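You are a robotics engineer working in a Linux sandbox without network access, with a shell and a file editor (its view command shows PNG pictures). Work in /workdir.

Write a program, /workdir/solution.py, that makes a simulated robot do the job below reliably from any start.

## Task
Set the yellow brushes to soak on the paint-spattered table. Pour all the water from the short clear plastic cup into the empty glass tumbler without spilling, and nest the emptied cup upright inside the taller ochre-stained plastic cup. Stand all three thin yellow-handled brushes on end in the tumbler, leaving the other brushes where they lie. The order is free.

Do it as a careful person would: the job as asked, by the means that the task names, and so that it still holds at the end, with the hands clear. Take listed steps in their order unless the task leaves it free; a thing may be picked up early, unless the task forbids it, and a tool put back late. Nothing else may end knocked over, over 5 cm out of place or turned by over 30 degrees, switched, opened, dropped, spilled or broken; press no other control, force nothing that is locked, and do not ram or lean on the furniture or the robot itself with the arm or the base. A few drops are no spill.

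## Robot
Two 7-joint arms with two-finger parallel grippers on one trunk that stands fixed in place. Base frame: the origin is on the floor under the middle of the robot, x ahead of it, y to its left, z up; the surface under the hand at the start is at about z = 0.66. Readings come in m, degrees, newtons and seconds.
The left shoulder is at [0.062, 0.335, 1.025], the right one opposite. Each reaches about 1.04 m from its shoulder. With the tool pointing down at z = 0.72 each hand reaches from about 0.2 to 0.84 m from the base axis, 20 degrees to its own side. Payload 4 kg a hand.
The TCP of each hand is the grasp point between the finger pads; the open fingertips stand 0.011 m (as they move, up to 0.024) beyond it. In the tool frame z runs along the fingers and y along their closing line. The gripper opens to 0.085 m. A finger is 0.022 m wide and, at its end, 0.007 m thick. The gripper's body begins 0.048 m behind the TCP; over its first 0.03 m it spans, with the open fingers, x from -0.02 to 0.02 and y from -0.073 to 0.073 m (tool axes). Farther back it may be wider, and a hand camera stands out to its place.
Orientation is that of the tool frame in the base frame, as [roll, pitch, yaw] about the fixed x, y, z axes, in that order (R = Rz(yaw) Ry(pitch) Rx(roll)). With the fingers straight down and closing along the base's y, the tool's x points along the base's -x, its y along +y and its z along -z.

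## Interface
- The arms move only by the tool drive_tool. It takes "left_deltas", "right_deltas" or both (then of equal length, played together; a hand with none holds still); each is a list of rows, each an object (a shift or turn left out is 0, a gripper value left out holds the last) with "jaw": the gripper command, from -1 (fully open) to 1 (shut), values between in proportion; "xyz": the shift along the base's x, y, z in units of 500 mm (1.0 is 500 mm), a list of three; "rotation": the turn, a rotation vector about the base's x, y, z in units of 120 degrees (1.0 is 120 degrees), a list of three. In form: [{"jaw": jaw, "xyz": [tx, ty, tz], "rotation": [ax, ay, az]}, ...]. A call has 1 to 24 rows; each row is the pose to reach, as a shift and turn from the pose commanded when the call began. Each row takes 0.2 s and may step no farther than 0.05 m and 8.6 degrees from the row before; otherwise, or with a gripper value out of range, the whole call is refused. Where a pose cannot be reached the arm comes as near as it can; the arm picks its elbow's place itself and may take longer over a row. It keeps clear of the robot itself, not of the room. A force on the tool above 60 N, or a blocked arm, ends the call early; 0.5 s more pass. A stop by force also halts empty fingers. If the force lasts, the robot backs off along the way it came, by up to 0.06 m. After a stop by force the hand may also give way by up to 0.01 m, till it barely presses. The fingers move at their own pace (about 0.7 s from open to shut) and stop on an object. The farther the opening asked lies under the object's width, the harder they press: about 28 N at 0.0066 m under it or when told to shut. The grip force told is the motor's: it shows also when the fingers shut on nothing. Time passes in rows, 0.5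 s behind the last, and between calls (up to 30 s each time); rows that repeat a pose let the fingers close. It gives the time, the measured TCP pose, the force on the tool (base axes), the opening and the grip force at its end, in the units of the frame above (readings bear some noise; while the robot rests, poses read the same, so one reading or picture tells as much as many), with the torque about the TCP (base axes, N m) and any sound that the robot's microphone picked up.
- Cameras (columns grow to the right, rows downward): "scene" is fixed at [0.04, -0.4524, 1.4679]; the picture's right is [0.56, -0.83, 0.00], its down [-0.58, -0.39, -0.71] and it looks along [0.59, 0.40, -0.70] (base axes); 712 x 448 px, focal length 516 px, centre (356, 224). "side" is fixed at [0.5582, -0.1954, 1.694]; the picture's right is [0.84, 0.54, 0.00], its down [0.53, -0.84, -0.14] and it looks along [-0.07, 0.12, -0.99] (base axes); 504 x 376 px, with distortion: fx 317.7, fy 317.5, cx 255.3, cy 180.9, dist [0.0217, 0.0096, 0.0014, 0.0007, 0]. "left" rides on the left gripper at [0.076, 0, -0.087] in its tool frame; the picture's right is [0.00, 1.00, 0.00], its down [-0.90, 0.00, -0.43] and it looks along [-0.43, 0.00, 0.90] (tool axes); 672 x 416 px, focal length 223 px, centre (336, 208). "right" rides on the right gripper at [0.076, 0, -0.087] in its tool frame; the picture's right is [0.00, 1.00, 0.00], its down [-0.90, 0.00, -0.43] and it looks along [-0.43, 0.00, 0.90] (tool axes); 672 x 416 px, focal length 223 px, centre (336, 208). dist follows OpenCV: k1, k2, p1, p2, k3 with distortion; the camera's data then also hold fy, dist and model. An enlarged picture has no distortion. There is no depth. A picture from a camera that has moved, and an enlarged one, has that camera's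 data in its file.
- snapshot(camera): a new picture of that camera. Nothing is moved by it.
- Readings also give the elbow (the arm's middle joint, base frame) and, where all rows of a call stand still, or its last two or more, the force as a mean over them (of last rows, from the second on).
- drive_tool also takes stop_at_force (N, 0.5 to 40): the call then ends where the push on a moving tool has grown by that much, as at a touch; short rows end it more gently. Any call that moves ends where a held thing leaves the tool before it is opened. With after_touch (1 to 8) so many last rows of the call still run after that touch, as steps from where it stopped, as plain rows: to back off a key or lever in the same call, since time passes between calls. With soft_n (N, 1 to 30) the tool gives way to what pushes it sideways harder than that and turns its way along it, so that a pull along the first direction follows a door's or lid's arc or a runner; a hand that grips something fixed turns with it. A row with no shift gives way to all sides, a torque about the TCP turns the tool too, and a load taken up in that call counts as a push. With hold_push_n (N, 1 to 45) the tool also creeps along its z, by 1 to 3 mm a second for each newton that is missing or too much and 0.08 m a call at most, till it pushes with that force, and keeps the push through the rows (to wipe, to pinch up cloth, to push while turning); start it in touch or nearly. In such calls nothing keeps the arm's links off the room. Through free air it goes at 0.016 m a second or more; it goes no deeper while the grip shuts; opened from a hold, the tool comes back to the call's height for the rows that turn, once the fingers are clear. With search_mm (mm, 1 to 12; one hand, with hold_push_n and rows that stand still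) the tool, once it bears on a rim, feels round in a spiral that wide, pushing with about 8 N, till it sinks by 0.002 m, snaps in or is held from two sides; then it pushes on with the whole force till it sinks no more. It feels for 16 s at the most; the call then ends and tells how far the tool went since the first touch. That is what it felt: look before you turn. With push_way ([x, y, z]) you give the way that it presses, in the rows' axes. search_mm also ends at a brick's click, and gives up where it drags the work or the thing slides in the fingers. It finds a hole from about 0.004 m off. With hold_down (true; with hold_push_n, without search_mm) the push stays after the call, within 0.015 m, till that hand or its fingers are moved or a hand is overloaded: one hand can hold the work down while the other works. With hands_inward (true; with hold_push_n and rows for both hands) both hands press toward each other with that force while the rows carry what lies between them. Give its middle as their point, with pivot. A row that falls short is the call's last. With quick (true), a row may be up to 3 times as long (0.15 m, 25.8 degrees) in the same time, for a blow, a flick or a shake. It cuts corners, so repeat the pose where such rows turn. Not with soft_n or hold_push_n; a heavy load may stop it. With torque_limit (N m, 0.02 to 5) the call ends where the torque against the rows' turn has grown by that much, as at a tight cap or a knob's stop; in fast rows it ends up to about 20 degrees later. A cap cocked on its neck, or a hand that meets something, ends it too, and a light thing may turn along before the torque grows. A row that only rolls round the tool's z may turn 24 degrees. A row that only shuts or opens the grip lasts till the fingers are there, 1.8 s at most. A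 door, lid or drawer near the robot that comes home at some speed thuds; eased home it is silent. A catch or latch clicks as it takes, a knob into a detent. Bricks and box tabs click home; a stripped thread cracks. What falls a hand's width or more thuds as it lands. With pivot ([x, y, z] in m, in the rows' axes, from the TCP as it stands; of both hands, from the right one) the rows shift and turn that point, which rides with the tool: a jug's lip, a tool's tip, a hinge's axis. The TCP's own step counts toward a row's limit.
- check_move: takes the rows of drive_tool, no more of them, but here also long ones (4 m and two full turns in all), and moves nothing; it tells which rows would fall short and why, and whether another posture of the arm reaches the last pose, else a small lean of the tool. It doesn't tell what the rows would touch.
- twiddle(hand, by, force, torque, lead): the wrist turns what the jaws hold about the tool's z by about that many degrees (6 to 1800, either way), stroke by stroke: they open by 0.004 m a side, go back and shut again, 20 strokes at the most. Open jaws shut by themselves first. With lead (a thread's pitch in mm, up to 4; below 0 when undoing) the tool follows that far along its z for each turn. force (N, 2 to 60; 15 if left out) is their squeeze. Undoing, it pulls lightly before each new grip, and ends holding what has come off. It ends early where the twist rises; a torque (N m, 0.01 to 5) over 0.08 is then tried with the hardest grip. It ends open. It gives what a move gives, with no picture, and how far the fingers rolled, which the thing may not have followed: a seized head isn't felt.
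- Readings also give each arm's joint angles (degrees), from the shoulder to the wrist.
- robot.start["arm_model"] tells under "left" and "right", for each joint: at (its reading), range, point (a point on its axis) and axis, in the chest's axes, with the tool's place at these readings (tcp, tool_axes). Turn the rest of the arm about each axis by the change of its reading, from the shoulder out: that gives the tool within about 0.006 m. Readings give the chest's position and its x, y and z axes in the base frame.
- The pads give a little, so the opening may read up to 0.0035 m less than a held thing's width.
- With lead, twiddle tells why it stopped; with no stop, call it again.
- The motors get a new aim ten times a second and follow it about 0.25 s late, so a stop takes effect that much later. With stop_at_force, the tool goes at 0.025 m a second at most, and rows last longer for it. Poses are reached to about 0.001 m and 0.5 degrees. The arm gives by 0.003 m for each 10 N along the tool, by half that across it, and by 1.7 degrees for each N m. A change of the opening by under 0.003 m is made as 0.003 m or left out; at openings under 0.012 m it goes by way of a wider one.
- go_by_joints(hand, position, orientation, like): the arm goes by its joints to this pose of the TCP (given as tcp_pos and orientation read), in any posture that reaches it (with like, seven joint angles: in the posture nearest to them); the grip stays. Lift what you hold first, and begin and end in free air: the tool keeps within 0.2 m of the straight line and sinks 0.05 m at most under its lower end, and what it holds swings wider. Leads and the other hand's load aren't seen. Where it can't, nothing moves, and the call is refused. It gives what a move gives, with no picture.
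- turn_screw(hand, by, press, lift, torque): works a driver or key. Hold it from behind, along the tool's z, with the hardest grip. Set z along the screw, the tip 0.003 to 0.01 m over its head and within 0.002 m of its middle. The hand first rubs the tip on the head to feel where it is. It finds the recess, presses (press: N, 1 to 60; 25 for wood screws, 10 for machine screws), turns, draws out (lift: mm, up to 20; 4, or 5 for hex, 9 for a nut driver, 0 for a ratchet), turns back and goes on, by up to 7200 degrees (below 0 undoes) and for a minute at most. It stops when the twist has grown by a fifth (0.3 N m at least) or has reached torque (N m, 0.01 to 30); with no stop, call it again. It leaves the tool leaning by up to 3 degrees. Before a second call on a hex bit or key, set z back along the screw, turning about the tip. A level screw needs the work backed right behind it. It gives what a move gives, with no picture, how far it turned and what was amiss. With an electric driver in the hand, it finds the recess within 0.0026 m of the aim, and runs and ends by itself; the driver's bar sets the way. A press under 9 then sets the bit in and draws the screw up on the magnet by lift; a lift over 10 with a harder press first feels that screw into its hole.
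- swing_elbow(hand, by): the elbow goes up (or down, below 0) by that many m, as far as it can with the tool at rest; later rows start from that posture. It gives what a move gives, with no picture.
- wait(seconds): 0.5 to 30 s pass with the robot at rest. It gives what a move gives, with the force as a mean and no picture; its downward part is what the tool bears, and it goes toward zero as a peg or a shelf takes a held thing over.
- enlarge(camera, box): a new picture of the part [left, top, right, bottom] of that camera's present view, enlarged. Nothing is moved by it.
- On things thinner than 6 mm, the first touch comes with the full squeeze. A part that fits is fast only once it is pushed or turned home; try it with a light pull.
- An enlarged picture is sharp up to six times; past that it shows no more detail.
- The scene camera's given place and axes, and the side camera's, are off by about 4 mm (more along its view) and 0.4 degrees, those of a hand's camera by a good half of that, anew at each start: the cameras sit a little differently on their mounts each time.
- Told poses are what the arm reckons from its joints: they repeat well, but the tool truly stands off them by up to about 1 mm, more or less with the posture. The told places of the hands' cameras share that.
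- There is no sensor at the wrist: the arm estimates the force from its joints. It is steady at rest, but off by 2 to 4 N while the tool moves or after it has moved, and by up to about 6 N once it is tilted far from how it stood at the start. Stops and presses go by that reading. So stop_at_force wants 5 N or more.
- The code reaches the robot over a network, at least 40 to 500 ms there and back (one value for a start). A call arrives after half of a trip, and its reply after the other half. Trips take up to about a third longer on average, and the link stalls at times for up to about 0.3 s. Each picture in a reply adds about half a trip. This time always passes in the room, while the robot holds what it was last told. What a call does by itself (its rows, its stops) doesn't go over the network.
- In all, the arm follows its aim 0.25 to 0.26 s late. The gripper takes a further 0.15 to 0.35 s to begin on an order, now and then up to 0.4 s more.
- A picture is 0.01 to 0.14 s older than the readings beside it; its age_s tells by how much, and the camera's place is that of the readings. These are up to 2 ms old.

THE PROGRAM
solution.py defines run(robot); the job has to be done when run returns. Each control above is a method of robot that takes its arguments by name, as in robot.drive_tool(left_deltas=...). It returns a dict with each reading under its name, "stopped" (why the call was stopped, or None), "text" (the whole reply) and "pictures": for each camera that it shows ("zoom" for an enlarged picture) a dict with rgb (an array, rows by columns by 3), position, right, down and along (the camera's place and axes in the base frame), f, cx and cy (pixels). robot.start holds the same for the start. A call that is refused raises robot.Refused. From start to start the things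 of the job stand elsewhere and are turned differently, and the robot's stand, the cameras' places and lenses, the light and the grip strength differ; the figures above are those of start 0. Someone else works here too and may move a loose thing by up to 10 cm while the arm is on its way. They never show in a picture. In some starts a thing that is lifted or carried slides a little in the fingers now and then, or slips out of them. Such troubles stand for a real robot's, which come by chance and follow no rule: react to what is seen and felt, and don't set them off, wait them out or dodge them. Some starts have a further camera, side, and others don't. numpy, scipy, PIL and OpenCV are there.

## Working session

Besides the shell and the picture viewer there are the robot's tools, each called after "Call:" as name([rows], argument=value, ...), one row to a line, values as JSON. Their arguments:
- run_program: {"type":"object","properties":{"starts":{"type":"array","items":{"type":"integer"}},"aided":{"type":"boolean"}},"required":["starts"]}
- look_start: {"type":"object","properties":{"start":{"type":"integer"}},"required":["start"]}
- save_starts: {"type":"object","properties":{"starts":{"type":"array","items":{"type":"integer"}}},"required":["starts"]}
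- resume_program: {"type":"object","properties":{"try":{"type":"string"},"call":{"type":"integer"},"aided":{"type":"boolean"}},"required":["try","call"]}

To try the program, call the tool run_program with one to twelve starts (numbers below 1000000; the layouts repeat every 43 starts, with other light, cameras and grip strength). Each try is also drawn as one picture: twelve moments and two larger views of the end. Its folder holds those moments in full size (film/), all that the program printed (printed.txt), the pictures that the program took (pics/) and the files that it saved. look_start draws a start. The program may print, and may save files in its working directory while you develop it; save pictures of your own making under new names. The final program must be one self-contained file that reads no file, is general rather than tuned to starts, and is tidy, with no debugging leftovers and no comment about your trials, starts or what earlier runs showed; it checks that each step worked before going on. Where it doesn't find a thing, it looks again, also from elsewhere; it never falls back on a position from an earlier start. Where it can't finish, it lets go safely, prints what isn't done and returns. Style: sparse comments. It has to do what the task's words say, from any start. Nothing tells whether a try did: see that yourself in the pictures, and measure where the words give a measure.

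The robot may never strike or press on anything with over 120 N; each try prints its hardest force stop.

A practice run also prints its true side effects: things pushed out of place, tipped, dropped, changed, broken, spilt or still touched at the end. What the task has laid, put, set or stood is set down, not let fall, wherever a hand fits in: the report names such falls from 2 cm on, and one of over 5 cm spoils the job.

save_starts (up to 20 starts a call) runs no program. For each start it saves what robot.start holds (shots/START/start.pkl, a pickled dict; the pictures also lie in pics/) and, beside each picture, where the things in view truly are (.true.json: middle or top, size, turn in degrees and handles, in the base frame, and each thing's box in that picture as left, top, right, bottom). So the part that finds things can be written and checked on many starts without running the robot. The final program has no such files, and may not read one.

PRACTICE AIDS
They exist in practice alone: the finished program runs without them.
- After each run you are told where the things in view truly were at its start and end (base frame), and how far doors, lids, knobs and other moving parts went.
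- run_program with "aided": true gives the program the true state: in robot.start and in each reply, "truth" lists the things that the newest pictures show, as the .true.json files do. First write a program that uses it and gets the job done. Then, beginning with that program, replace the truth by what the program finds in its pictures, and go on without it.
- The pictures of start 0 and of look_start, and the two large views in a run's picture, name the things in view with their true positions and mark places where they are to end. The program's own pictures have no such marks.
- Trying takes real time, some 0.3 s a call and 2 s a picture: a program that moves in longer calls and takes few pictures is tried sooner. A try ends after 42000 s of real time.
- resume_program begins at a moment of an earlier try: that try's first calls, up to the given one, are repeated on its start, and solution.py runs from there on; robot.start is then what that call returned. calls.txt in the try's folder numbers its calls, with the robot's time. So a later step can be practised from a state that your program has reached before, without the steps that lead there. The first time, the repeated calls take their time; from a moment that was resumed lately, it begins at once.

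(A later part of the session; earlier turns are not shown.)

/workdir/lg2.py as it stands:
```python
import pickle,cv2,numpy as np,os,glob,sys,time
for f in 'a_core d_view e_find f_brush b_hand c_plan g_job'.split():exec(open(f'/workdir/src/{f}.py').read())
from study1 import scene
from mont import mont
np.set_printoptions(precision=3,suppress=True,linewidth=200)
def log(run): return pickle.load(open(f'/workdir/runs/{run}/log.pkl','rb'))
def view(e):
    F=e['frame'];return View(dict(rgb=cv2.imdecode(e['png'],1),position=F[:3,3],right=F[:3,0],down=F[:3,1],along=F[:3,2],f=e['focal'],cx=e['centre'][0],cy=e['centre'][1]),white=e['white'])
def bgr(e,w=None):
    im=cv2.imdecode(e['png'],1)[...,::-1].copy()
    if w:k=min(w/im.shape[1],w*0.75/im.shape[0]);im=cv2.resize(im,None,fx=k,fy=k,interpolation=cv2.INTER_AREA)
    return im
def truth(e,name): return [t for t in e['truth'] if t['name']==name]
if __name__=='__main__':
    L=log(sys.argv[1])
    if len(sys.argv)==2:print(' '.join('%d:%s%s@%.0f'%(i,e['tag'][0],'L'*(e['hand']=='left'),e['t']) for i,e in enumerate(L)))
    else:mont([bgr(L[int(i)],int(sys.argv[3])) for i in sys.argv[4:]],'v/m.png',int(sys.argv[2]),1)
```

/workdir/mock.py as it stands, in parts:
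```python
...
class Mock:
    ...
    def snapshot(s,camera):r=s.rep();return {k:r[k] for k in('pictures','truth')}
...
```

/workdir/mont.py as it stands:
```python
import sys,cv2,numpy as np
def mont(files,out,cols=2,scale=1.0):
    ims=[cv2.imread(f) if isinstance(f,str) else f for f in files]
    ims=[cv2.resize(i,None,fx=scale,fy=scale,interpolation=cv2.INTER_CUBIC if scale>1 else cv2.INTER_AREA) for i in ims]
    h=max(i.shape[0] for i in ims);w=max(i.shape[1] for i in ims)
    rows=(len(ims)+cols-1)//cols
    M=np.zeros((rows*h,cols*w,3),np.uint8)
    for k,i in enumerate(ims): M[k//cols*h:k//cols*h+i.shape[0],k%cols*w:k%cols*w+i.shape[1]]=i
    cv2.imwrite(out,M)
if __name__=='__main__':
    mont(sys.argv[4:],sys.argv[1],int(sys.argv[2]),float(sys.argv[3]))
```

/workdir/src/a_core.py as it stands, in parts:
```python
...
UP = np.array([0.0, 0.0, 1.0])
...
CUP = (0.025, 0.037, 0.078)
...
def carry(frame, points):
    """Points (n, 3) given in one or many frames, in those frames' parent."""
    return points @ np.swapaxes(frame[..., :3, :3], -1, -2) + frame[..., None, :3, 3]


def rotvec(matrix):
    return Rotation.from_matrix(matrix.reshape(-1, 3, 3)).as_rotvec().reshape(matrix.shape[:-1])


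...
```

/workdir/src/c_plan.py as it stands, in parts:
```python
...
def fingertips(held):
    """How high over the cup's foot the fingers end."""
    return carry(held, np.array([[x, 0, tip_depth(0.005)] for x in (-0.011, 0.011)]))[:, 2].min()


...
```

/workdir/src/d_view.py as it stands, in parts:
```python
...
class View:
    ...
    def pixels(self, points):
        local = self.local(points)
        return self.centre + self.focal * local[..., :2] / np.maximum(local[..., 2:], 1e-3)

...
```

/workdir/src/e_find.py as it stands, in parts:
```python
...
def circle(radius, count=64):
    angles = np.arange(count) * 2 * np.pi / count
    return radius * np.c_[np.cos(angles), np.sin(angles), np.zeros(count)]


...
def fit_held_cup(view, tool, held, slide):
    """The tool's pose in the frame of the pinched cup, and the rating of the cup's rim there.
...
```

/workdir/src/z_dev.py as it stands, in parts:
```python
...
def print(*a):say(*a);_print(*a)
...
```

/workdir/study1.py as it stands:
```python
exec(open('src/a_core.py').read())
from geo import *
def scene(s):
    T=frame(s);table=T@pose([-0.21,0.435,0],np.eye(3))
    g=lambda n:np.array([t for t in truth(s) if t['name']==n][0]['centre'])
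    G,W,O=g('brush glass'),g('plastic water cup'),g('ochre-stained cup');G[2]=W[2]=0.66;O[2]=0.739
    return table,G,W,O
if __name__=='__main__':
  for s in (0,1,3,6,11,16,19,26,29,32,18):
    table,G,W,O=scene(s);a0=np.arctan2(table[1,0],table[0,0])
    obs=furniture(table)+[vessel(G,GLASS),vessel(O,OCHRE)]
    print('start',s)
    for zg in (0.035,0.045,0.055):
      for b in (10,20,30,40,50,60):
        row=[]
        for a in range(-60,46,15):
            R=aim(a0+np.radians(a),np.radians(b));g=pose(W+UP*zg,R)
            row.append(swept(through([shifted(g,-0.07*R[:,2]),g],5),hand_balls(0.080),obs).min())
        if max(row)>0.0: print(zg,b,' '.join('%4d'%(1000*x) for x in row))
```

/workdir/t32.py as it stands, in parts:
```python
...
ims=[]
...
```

View /workdir/runs/039_start149/film.png

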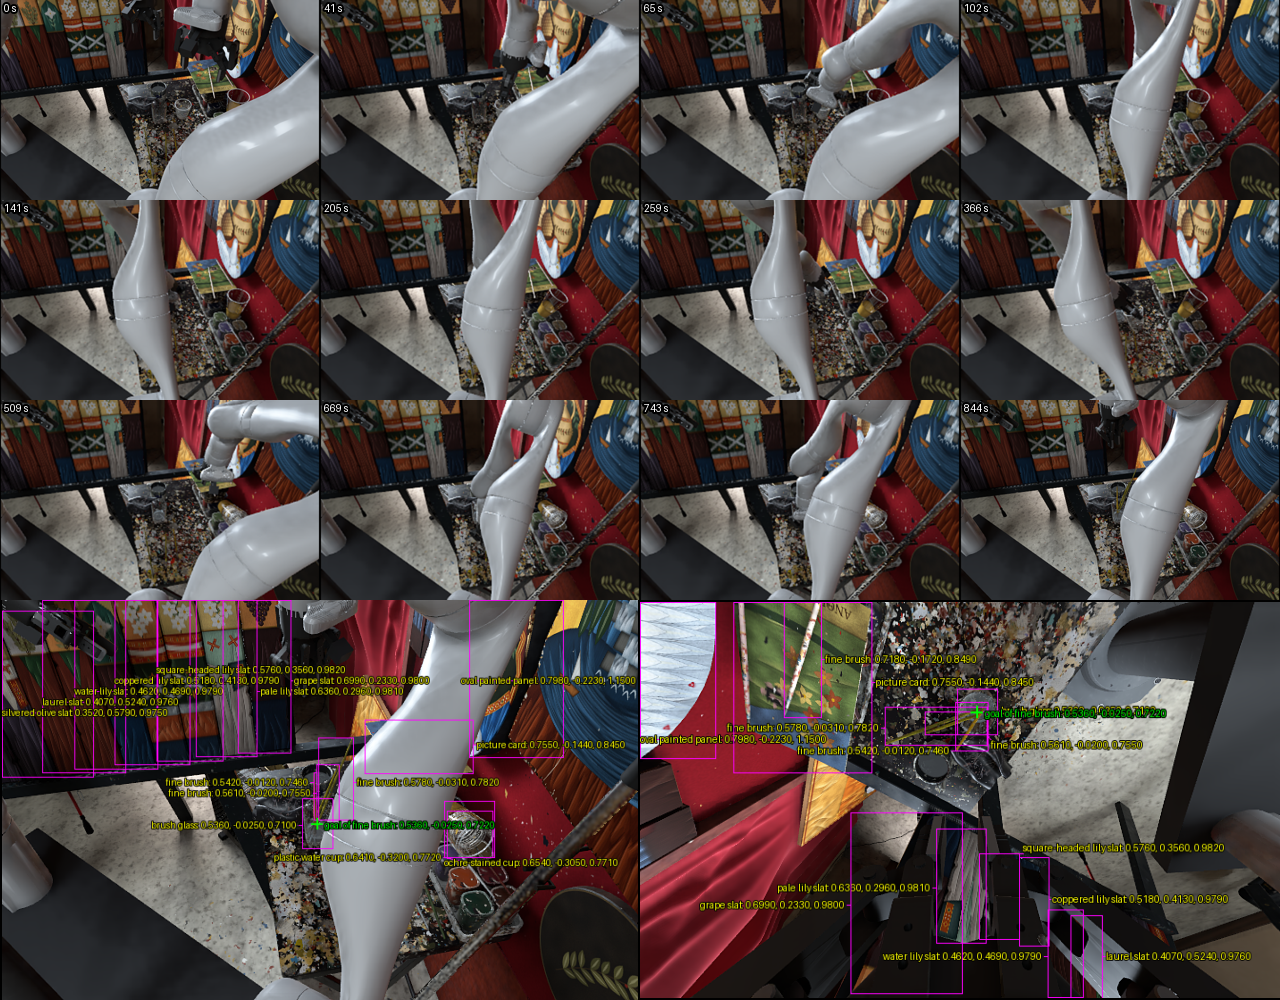

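```bash
cd /workdir && python lg2.py 039_start149 | cut -c1-900; cat > t53.py <<'E'
from lg2 import *
L=log(sys.argv[1])
for i,e in enumerate(L):
    if e['tag'][0]=='check_cup' or 'nest' in e['tag'][:2]:
        if not(float(sys.argv[2])<=e['t']<=float(sys.argv[3])):continue
        c=truth(e,'plastic water cup');o=truth(e,'ochre-stained cup')
        s=''
        if c:
            c=c[0];s='cup in tool %s'%(1000*carry(np.linalg.inv(e['pose']),np.array([c['centre']]))[0]).round(1)+' '+str({k:v for k,v in c.items() if k not in('name','box','size')})
        h=np.linalg.inv(e['held'])[:3]@[0,0,0.039,1] if e['held'] is not None else 0
        print(i,e['tag'][:2],'%.0f'%e['t'],'w%.4f'%e['opening'],'held',np.round(1000*h,1),s,o and (o[0]['centre'],o[0].get('tilt')))
E
python t53.py 039_start149 120 215; grep -n "" runs/039_start149/calls.txt | sed -n 100,135p
```

```text
0:settle_camerasL@0 1:settle_cameras@24 2:settle_cameras@31 3:settle_cameras@41 4:locate@53 5:locate@60 6:locateL@60 7:locate@62 8:locateL@62 9:locate@65 10:locateL@65 11:pick_cup@78 12:has_movedL@78 13:pick_cup@81 14:has_movedL@81 15:check_cup@85 16:check_cup@87 17:check_cup@90 18:check_cup@103 19:has_movedL@103 20:check_cup@107 21:check_cup@110 22:check_cup@113 23:check_cup@116 24:check_cup@120 25:check_cup@123 26:check_cup@127 27:check_cup@129 28:check_cup@145 29:check_cup@158 30:has_moved@158 31:has_movedL@158 32:check_cup@162 33:check_cup@164 34:sees_nested@211 35:sees_nested@215 36:sees_nested@222 37:locate@233 38:locateL@233 39:pick_cup@246 40:has_movedL@246 41:pick_cup@249 42:has_movedL@249 43:check_cup@253 44:check_cup@255 45:check_cup@258 46:check_cup@258 47:check_cup@269 48:has_moved@269 49:has_movedL@269 50:check_cup@274 51:sees_nested@311 52:sees_nested@319 53:sees_nested@32
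25 ['check_cup', 'pour'] 123 w0.0083 held [17.1 25.8 33.6] cup in tool [16.7 26.  34.3] {'centre': [0.562, -0.068, 0.813], 'yaw': -145.0, 'tilt': 85, 'foot_top_z': [0.758, 0.868]} ([0.675, -0.315, 0.796], 0)
26 ['check_cup', 'pour'] 127 w0.0083 held [17.1 25.8 33.6] cup in tool [16.2 26.1 34.1] {'centre': [0.558, -0.06, 0.822], 'yaw': -159.0, 'tilt': 99, 'foot_top_z': [0.764, 0.879]} ([0.675, -0.315, 0.796], 0)
27 ['check_cup', 'pour'] 129 w0.0083 held [17.1 25.8 33.6] cup in tool [16.2 26.  34.4] {'centre': [0.552, -0.05, 0.829], 'yaw': -173.0, 'tilt': 113, 'foot_top_z': [0.765, 0.892]} ([0.675, -0.315, 0.796], 0)
28 ['check_cup', 'nest'] 145 w0.0076 held [17.1 25.8 33.6] cup in tool [14.  26.3 36.9] {'centre': [0.562, -0.061, 0.81], 'yaw': -104.0, 'tilt': 5, 'foot_top_z': [0.766, 0.854]} ([0.675, -0.315, 0.796], 0)
29 ['check_cup', 'nest'] 158 w0.0069 held [14.4 28.3 36.4] cup in tool [12.3 26.6 38.4] {'centre': [0.577, -0.219, 0.913], 'yaw': -171.0, 'tilt': 34, 'foot_top_z': [0.852, 0.975]} ([0.675, -0.315, 0.796], 0)
30 ['has_moved', 'nest'] 158 w0.0069 held [13.3 29.3 36. ] cup in tool [11.5 26.7 37.9] {'centre': [0.577, -0.219, 0.914], 'yaw': -171.0, 'tilt': 34, 'foot_top_z': [0.852, 0.975]} ([0.675, -0.315, 0.796], 0)
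31 ['has_moved', 'nest'] 158 w0.0069 held [13.3 29.3 36. ] cup in tool [11.5 26.7 37.9] {'centre': [0.577, -0.219, 0.914], 'yaw': -171.0, 'tilt': 34, 'foot_top_z': [0.852, 0.975]} ([0.675, -0.315, 0.796], 0)
32 ['check_cup', 'nest'] 162 w0.0059 held [13.3 29.3 36. ] cup in tool [10.  27.  40.3] {'centre': [0.657, -0.299, 0.905], 'yaw': -173.0, 'tilt': 34, 'foot_top_z': [0.843, 0.967]} ([0.675, -0.315, 0.796], 0)
33 ['check_cup', 'nest'] 164 w0.0059 held [13.3 29.3 36. ] cup in tool [ 9.5 26.9 40.3] {'centre': [0.666, -0.307, 0.888], 'yaw': -174.0, 'tilt': 30, 'foot_top_z': [0.827, 0.948]} ([0.675, -0.315, 0.796], 0)
100:100 144.7 s go_by_joints
101:101 144.9 s enlarge
102:102 149.9 s go_by_joints
103:103 151.6 s go_by_joints
104:104 154.8 s go_by_joints
105:105 158.2 s go_by_joints
106:106 158.4 s check_move
107:107 158.6 s enlarge
108:108 159.0 s enlarge
109:109 159.3 s enlarge
110:110 162.1 s drive_tool
111:111 162.2 s enlarge
112:112 164.4 s drive_tool
113:113 164.6 s enlarge
114:114 168.1 s drive_tool
115:115 171.7 s drive_tool
116:116 173.4 s wait
117:117 176.7 s go_by_joints
118:118 179.0 s go_by_joints
119:119 181.7 s go_by_joints
120:120 181.8 s check_move
121:121 183.6 s go_by_joints
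122:122 185.5 s go_by_joints
123:123 186.6 s go_by_joints
124:124 187.7 s go_by_joints
125:125 191.2 s drive_tool
126:126 194.7 s drive_tool
127:127 195.9 s drive_tool
128:128 197.6 s drive_tool
129:129 199.7 s drive_tool
130:130 204.6 s go_by_joints
131:131 207.0 s go_by_joints
132:132 209.1 s go_by_joints
133:133 211.3 s go_by_joints
134:134 211.5 s enlarge
135:135 214.6 s go_by_joints
```

```bash
cd /workdir && cp solution.py /tmp/sol_keep.py && cat > solution.py <<'E'
import numpy as np
def run(robot):
    print(robot.start["text"][:900])
    r=robot.snapshot(camera="right");robot.snapshot(camera="left")
    t=r["truth"];t=t["things"] if isinstance(t,dict) else t
    for x in t:
        if "cup" in x["name"]:print(x)
E
python lg2.py 039_start149 3 430 28 29 30 32 33 34
```

```text
(no output)
```

Call:
resume_program(try="039_start149", call=114, aided=true)

```text
start 149: the program ran to its end; ended at 167 s after 2 calls; force stops 0; side effects: water cup is still touched; picture: runs/040_start149/film.png
truly, at the start (base frame, m): plastic water cup middle [0.614, -0.104, 0.699], turned -154.0 degrees; brush glass middle [0.536, -0.025, 0.71], turned -7.0 degrees; ochre-stained cup middle [0.675, -0.315, 0.796], turned -135.0 degrees; fine brush middle [0.368, -0.085, 0.663], turned -135.0 degrees; fine brush middle [0.407, -0.148, 0.663], turned -146.0 degrees; fine brush middle [0.455, -0.165, 0.663], turned -142.0 degrees; grape slat middle [0.699, 0.233, 0.98], turned -45.0 degrees; waterfall panel middle [0.536, -0.487, 1.274], turned -135.0 degrees; pale lily slat middle [0.636, 0.296, 0.981], turned -45.0 degrees; square-headed lily slat middle [0.576, 0.356, 0.982], turned -45.0 degrees; fine brush middle [0.709, -0.181, 0.849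], turned 32.0 degrees; picture card middle [0.747, -0.156, 0.845], turned -135.0 degrees; oval painted panel middle [0.798, -0.223, 1.15], turned -135.0 degrees; coppered lily slat middle [0.518, 0.413, 0.979], turned -45.0 degrees; paint rag middle [0.558, 0.086, 0.678], its own corners [[0.489, 0.134, 0.658], [0.566, 0.02, 0.662], [0.615, 0.035, 0.664], [0.547, 0.151, 0.661]], 35% lying open; rinsing mug middle [0.66, 0.08, 0.696], turned 90.0 degrees
truly, at the end (base frame, m): plastic water cup middle [0.685, -0.31, 0.87], turned -174.0 degrees; brush glass middle [0.536, -0.025, 0.71], turned -7.0 degrees; ochre-stained cup middle [0.682, -0.304, 0.795], turned -145.0 degrees; fine brush middle [0.368, -0.085, 0.663], turned -135.0 degrees; fine brush middle [0.407, -0.148, 0.663], turned -146.0 degrees; fine brush middle [0.455, -0.165, 0.663], turned -142.0 degrees; grey pot lid middle [0.68, -0.317, 0.736], turned -136.0 degrees; flesh pot lid middle [0.638, -0.36, 0.736], turned -133.0 degrees; fine brush middle [0.711, -0.18, 0.849], turned 33.0 degrees; fine brush middle [0.591, -0.347, 0.742], turned 50.0 degrees; green earth pot lid middle [0.638, -0.275, 0.736], turned -133.0 degrees; violet pot lid middle [0.596, -0.318, 0.736], turned -136.0 degrees; fine brush middle [0.601, -0.399, 0.742], turned 51.0 degrees; crimson pot lid middle [0.596, -0.402, 0.736], turned -135.0 degrees; red ochre pot lid middle [0.554, -0.36, 0.736], turned -134.0 degrees; black pot lid middle [0.735, -0.264, 0.736], turned -134.0 degrees
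t: 166.2
left_tcp_pos: [0.354, 0.2905, 1.1166]
left_orientation: [151.1, -42.8, -22.2]
left_ft_force: [2.0, -3.3, -2.8]
left_moment: [-0.09, 0.19, -0.09]
left_grip_width: 0.0851
left_grasp_force: 0.0
left_joint angles: [-110.0, 45.4, -117.5, 118.1, -0.9, 54.1, 29.6]
left_elbow: [-0.055, 0.603, 1.324]
right_tcp_pos: [0.65, -0.3239, 0.8958]
right_orientation: [169.1, 35.6, 135.2]
right_ft_force: [-16.6, 9.7, 19.3]
right_moment: [-0.04, 0.07, 0.22]
right_grip_width: 0.0056
right_grasp_force: 24.7
right_joint angles: [-2.2, 34.6, -20.3, 105.7, 76.8, 34.1, 62.6]
right_elbow: [0.297, -0.345, 1.3719]
right joints allow a turn about the tool's z of: [360.0, -110.0]
chest position: [-0.0007, 0.0003, 1.025]
chest axes: [[1.0, 0.0, 0.0009], [0.0, 1.0, -0.0004], [-0.0009, 0.0004, 1.0]]
{'name': 'plastic water cup', 'centre': [0.685, -0.31, 0.87], 'size': [0.074, 0.074, 0.078], 'yaw': -174.0, 'tilt': 27, 'foot_top_z': [0.811, 0.928]}
{'name': 'ochre-stained cup', 'centre': [0.682, -0.304, 0.795], 'size': [0.084, 0.084, 0.113], 'yaw': -145.0, 'tilt': 6, 'foot_top_z': [0.733, 0.856]}
```

View /workdir/v/m.png

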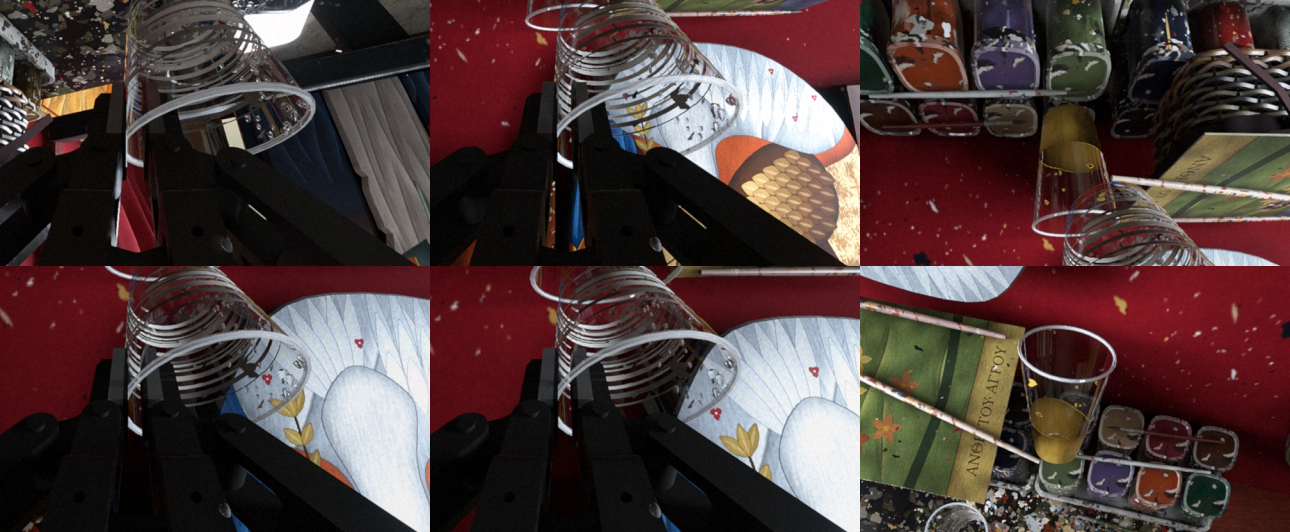

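```bash
cd /workdir && cp /tmp/sol_keep.py solution.py && cat > t54.py <<'E'
from lg2 import *
L=log(sys.argv[1]);ims=[]
first=[e for e in L if e['tag'][0]=='check_cup'][0];pinched=first['held'];w0=first['opening']
for i in map(int,sys.argv[2:]):
    e=L[i];v=view(e);slide=0.005+4*max(0,w0-e['opening'])
    h,q=fit_held_cup(v,e['pose'],pinched,slide)
    d=pinched@np.linalg.inv(h)
    c=carry(e['pose']@np.linalg.inv(h),0.039*UP[None])[0];T=truth(e,'plastic water cup')[0]
    print(i,'q%.2f slide %.1f sunk %.1f'%(q,1000*slide,1000*(fingertips(h)-fingertips(pinched))),'rot',np.degrees(rotvec(d[:3,:3])).round(1),'tilt %.0f/%d'%(np.degrees(np.arccos((e['pose']@np.linalg.inv(h))[2,2])),T['tilt']),(1000*(c-T['centre'])).round(1))
    im=bgr(e)
    for hh,col in((h,(0,255,0)),(e['held'],(255,0,255))):
        for r,z in((CUP[1]-0.001,CUP[2]-0.0005),(CUP[0],0)):
            for p in v.pixels(carry(e['pose']@np.linalg.inv(hh),circle(r)+z*UP)):cv2.circle(im,tuple(p.astype(int).tolist()),1,col,-1)
    ims.append(im)
mont(ims,'v/m.png',2,1)
E
python t54.py 039_start149 28 29 32 33
```

```text
28 q0.44 slide 7.8 sunk 0.6 rot [ 5.3 -0.8  0. ] tilt 5/5 [-1.6  1.4  0.4]
29 q0.36 slide 10.6 sunk 0.3 rot [9.4 0.1 0.3] tilt 34/34 [-0.4  3.7  0.7]
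32 q0.32 slide 14.6 sunk 12.2 rot [-5.  -1.2  0.1] tilt 16/34 [ -8.4   5.3 -15. ]
33 q0.34 slide 14.6 sunk 13.7 rot [-3.8 -1.4 -0.1] tilt 13/30 [ -8.6   2.6 -15.5]
```

View /workdir/v/m.png

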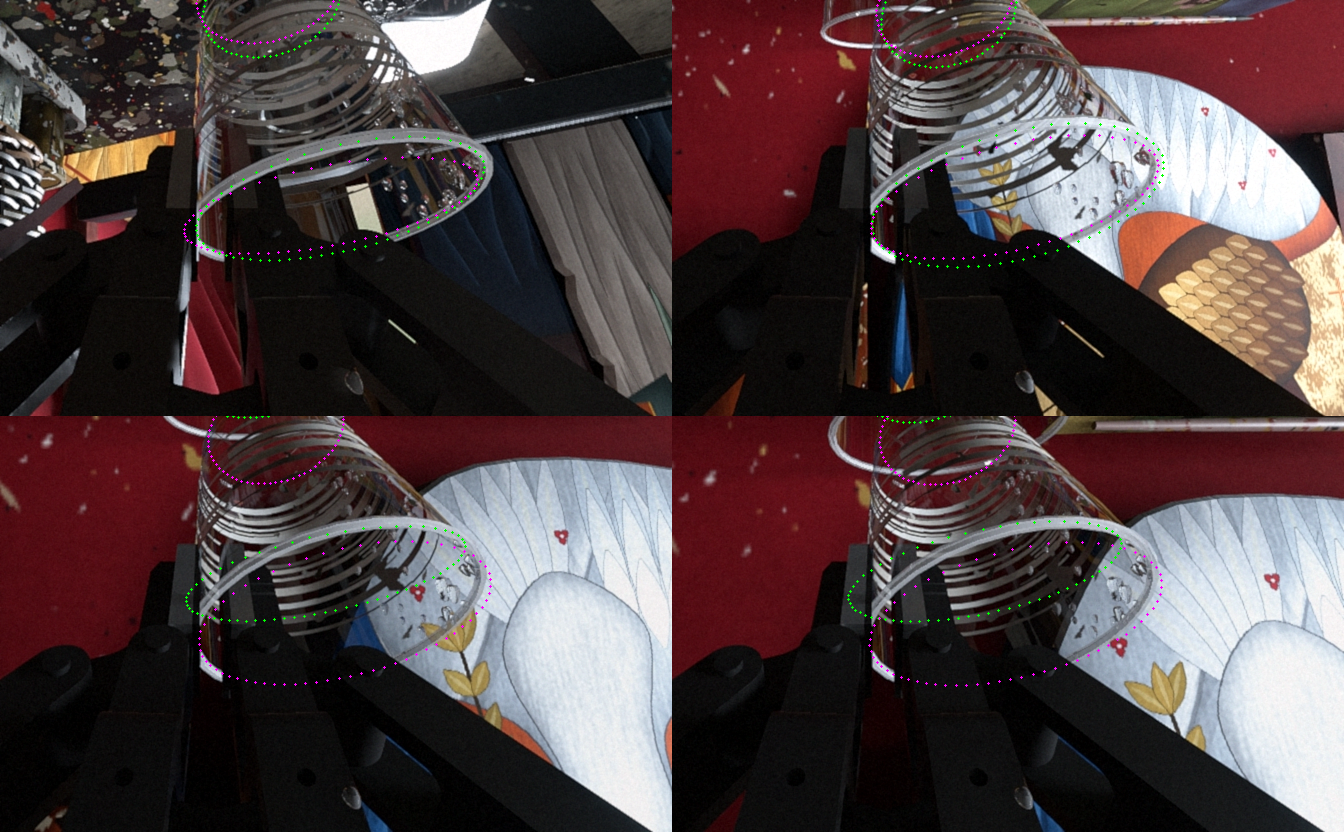

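```bash
cd /workdir && cat > mkheld.py <<'E'
from lg2 import *
D=[]
for d in sorted(glob.glob('runs/*/log.pkl')):
    run=d.split('/')[1]
    if int(run[:3])<20:continue
    L=log(run);pin=None
    for i,e in enumerate(L):
        if not e['tag'] or e['tag'][0]!='check_cup':
            if e['tag'] and e['tag'][0]=='pick_cup':pin=None
            continue
        if pin is None:pin=e['held'];w0=e['opening'];seq=0
        T=truth(e,'plastic water cup')
        if T:D.append(dict(run=run,i=i,seq=seq,tag=e['tag'][1],png=e['png'],frame=e['frame'],focal=e['focal'],centre=e['centre'],white=e['white'],pose=e['pose'],opening=e['opening'],w0=w0,pinched=pin,held=e['held'],T=T[0]))
        seq+=1
pickle.dump(D,open('held.pkl','wb'));print(len(D),len({e['run'] for e in D}))
import collections;print(collections.Counter(e['run'][:3] for e in D));print(collections.Counter(view(e).rgb.shape for e in D[::10]))
X=np.array([1000*(carry(np.linalg.inv(e['pose']),np.array([e['T']['centre']]))[0]-np.linalg.inv(e['pinched'])[:3]@[0,0,0.039,1]) for e in D]);n=np.linalg.norm(X,axis=1)
print(np.histogram(n,[0,2,4,6,8,12,16,24,100]))
for e,x in zip(D,X):
    if np.linalg.norm(x)>8:print(e['run'],e['i'],e['tag'],x.round(1),e['opening'],e['w0'])
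E
python mkheld.py | cut -c1-200 | head -90; ls -la held.pkl
```

```text
1383 91
Counter({'039': 205, '035': 192, '038': 192, '029': 128, '025': 99, '030': 93, '022': 72, '023': 72, '026': 64, '020': 63, '034': 60, '037': 48, '028': 32, '021': 24, '027': 16, '024': 15, '031': 6, '
Counter({(416, 672, 3): 139})
(array([1048,  209,   44,   34,   48,    0,    0,    0]), array([  0,   2,   4,   6,   8,  12,  16,  24, 100]))
020_start28 36 nest [-6.  -2.4  6.2] 0.0067 0.0084
020_start28 40 nest [-5.8 -2.1  6.4] 0.0067 0.0084
021_start13 24 nest [-6.3  0.8  6.4] 0.0069 0.0087
021_start13 25 nest [-6.8  0.5  5.8] 0.0069 0.0087
021_start13 28 nest [-6.8 -0.4  6.7] 0.0069 0.0087
021_start13 29 nest [-7.1 -0.1  6.2] 0.0069 0.0087
023_start15 29 nest [-5.7  2.5  5.4] 0.0069 0.0088
025_start30 25 nest [-7.5  1.2  7.1] 0.0061 0.0084
025_start30 28 nest [-8.   0.9  6.7] 0.0061 0.0084
025_start30 29 nest [-7.9  1.   6.9] 0.0061 0.0084
029_start55 29 nest [-6.3  1.3  6.1] 0.0069 0.0084
029_start55 32 nest [-6.6  0.9  5.3] 0.0069 0.0084
030_start107 16 check_cup [-2.8 -3.   7.7] 0.0068 0.0088
030_start107 17 check_cup [-2.5 -2.7  7.5] 0.0068 0.0088
034_start107 44 check_cup [-5.8  1.5  5.3] 0.0068 0.0088
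034_start107 46 check_cup [-5.6  0.6  6.2] 0.0068 0.0088
034_start107 49 check_cup [-6.   0.5  5.5] 0.0068 0.0088
034_start89 44 check_cup [-7.4  1.3  6.5] 0.0068 0.0088
034_start89 47 check_cup [-7.8  1.8  6.4] 0.0068 0.0088
035_start47 29 nest [-6.5  0.7  5.7] 0.0065 0.0084
035_start47 32 nest [-6.5  1.1  5.6] 0.0065 0.0084
035_start47 33 nest [-6.5  1.5  5.1] 0.0065 0.0084
035_start60 29 nest [-5.4  1.5  5.8] 0.0068 0.0084
035_start60 32 nest [-5.1  2.1  6.5] 0.0068 0.0084
037_start111 29 nest [-7.5  0.7  7.2] 0.0063 0.0085
037_start111 32 nest [-7.7  1.3  7.4] 0.0063 0.0085
037_start111 33 nest [-7.2  0.9  7.3] 0.0063 0.0085
037_start97 16 pick_cup [-3.7  1.4  8.4] 0.0067 0.0087
037_start97 17 pick_cup [-3.7  2.   8.5] 0.0067 0.0087
037_start97 18 bring_cup_over [-3.2  1.   8.2] 0.0067 0.0087
037_start97 20 pour [-2.8  0.9  8.2] 0.0067 0.0087
037_start97 21 pour [-2.9  2.   8. ] 0.0067 0.0087
037_start97 22 pour [-2.6  1.6  8.2] 0.0067 0.0087
037_start97 23 pour [-3.2  2.   8.3] 0.0067 0.0087
037_start97 24 pour [-2.2  2.   8.3] 0.0067 0.0087
037_start97 25 pour [-2.9  1.4  8.2] 0.0067 0.0087
037_start97 26 pour [-2.7  1.9  8.9] 0.0067 0.0087
037_start97 27 pour [-1.9  2.7  9.2] 0.0067 0.0087
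037_start97 28 nest [-5.6  1.8  9.5] 0.0064 0.0087
037_start97 29 nest [-6.3  2.3  9.7] 0.0064 0.0087
037_start97 32 nest [-5.4  1.5  9.2] 0.0064 0.0087
037_start97 33 nest [-6.4  2.3  9.6] 0.0064 0.0087
039_start140 32 nest [-6.3  2.   4.6] 0.0069 0.0087
039_start143 29 nest [-7.4  0.9  7.4] 0.0061 0.008
039_start143 32 nest [-7.3  1.6  7.2] 0.0061 0.008
039_start143 33 nest [-7.9  1.5  7. ] 0.0061 0.008
039_start149 32 nest [-7.1  1.2  6.7] 0.0059 0.0083
039_start149 33 nest [-7.6  1.   6.7] 0.0059 0.0083
-rw-r--r-- 1 agent agent 651857773 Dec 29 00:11 held.pkl
```

```bash
cd /workdir && ls && wc -l src/*.py && cat dev.sh && cat src/e_find.py
```

```text
__pycache__
bd.py
dbg.py
dev.sh
ed.py
ev.py
geo.py
held.pkl
kin.py
lg.py
lg2.py
mk.sh
mkheld.py
mock.py
mont.py
mv.py
o1.txt
o2.txt
ov.py
pics
runs
shots
show.py
sim.py
sm.py
solution.py
src
src_bak1
src_bak2
src_bak3
start0
study1.py
study2.py
study3.py
t1.py
t10.py
t11.py
t12.py
t13.py
t14.py
t15.py
t16.py
t17.py
t18.py
t19.py
t2.py
t20.py
t21.py
t22.py
t23.py
t24.py
t25.py
t26.py
t27.py
t28.py
t29.py
t3.py
t30.py
t31.py
t32.py
t33.py
t34.py
t35.py
t36.py
t37.py
t38.py
t39.py
t4.py
t40.py
t41.py
t42.py
t5.py
t50.py
t51.py
t52.py
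t53.py
t54.py
t6.py
t7.py
t8.py
t9.py
tab.py
v
  243 src/a_core.py
  232 src/b_hand.py
   60 src/c_plan.py
  163 src/d_view.py
   35 src/devlib.py
   78 src/e_find.py
  117 src/f_brush.py
  512 src/g_job.py
   63 src/x1.py
  181 src/x2.py
   10 src/x3.py
   72 src/z_dev.py
   26 src/z_pour.py
   22 src/z_test.py
   19 src/z_test2.py
   24 src/z_test3.py
   18 src/z_test4.py
 1875 total
#!/bin/bash
cd /workdir; ./mk.sh a_core.py d_view.py e_find.py f_brush.py b_hand.py c_plan.py g_job.py "$@"


# ---------------------------------------------------------------- vessels

def circle(radius, count=64):
    angles = np.arange(count) * 2 * np.pi / count
    return radius * np.c_[np.cos(angles), np.sin(angles), np.zeros(count)]


def rim_rater(view, near, size):
    """Gives a function that rates places for the foot of a plastic cup, by its white rim."""
    rate = view.tracer(near + size[2] * UP)
    return lambda feet: rate(feet[:, None] + circle(size[1] - 0.001) + (size[2] - 0.0005) * UP)


def tumbler_rater(view, near, size):
    """The same for the tumbler: a dark rim, and a body that is hazier than the spatter round it."""
    foot, rim, height = size
    rate = view.tracer(near + height * UP)
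    kernel = np.ones((round(0.002 * view.scale(near + height / 2 * UP)) | 1,) * 2, np.uint8)
    darkest = blur(cv2.erode(blur(view.grey, 0.7), kernel), 0.7)
    side, arc = np.linspace(0.05, 0.95, 16), np.linspace(-1.4, 1.4, 12)
    angles = np.r_[np.full(16, np.pi / 2), np.full(16, -np.pi / 2), arc, arc + np.pi]
    shares = np.r_[side, side, np.full(12, 0.02), np.ones(12)]

    def outline(frames, grown):
        radii = foot + shares * (rim - foot) + grown - 0.0015
        points = np.c_[radii * np.cos(angles), radii * np.sin(angles), shares * height]
        return view.sample(darkest, carry(frames, points))

    def rate_feet(feet):
        x, y, _ = (view.frame[:3, 3] - feet).T
        frames = pose(feet, turn(UP, np.arctan2(y, x)))
        haze = [np.tanh((outline(frames, -by) - outline(frames, by)) / 0.3).mean(1) for by in (0.002, 0.004)]
        return np.mean(haze, 0) - rate(feet[:, None] + circle(rim - 0.0015, 48) + height * UP)
    return rate_feet


def around(point, reach, step=0.002):
    steps = np.arange(-round(reach / step), round(reach / step) + 1) * step
    return point + grid(np.eye(4), steps, steps, 0).reshape(-1, 3)


def best_place(raters, places):
    """The place at or close to one of these with the best mean rating, and that rating."""
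    def rate(feet):
        return np.mean([rater(feet) for rater in raters], axis=0)
    ratings = np.concatenate([rate(part) for part in np.array_split(places, len(places) // 4000 + 1)])
    places = np.concatenate([around(place, 0.0015, 0.0005) for place in places[np.argsort(ratings)[-30:]]])
    ratings = rate(places)
    return places[np.argmax(ratings)], ratings.max()


def search(score, spread):
    """The values with the best score, about as far from zero as spread, and that score."""
    random = np.random.default_rng(0)
    values = spread * random.normal(size=(20000, len(spread))) * random.uniform(0.1, 1.5, (20000, 1))
    for shrink in (0.25, 0.12, 0.06, 0.03, 0.015):
        best = values[np.argsort(score(values))[-40:]]
        values = np.vstack([best, np.repeat(best, 30, 0) + shrink * spread * random.normal(size=(1200, len(spread)))])
    scores = score(values)
    return values[np.argmax(scores)], scores.max()


def fit_held_cup(view, tool, held, slide):
    """The tool's pose in the frame of the pinched cup, and the rating of the cup's rim there.
    From the pinch as it was planned the cup can swivel, and sink by up to slide."""
    grip = pose([PINCH_RADIUS, 0, CUP[2] - 0.008], np.eye(3))
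    frame = tool @ np.linalg.inv(held) @ grip
    rim = carry(np.linalg.inv(grip), circle(CUP[1] - 0.001) + (CUP[2] - 0.0005) * UP)
    rate = view.tracer(frame[:3, 3], 0.0025)
    spread = np.array([0.0012, 0.0015, 0.009, 0.12, 0.025, 0.005])

    def score(values):
        excess = np.abs(values[:, 2] - np.clip(values[:, 2], -slide, 0.002))
        return rate(carry(frame @ nudge(values), rim)) - 0.003 * ((values / spread) ** 2).sum(1) - 100 * excess
    values, rating = search(score, spread)
    return grip @ np.linalg.inv(frame @ nudge(values[None])[0]) @ tool, rating
```

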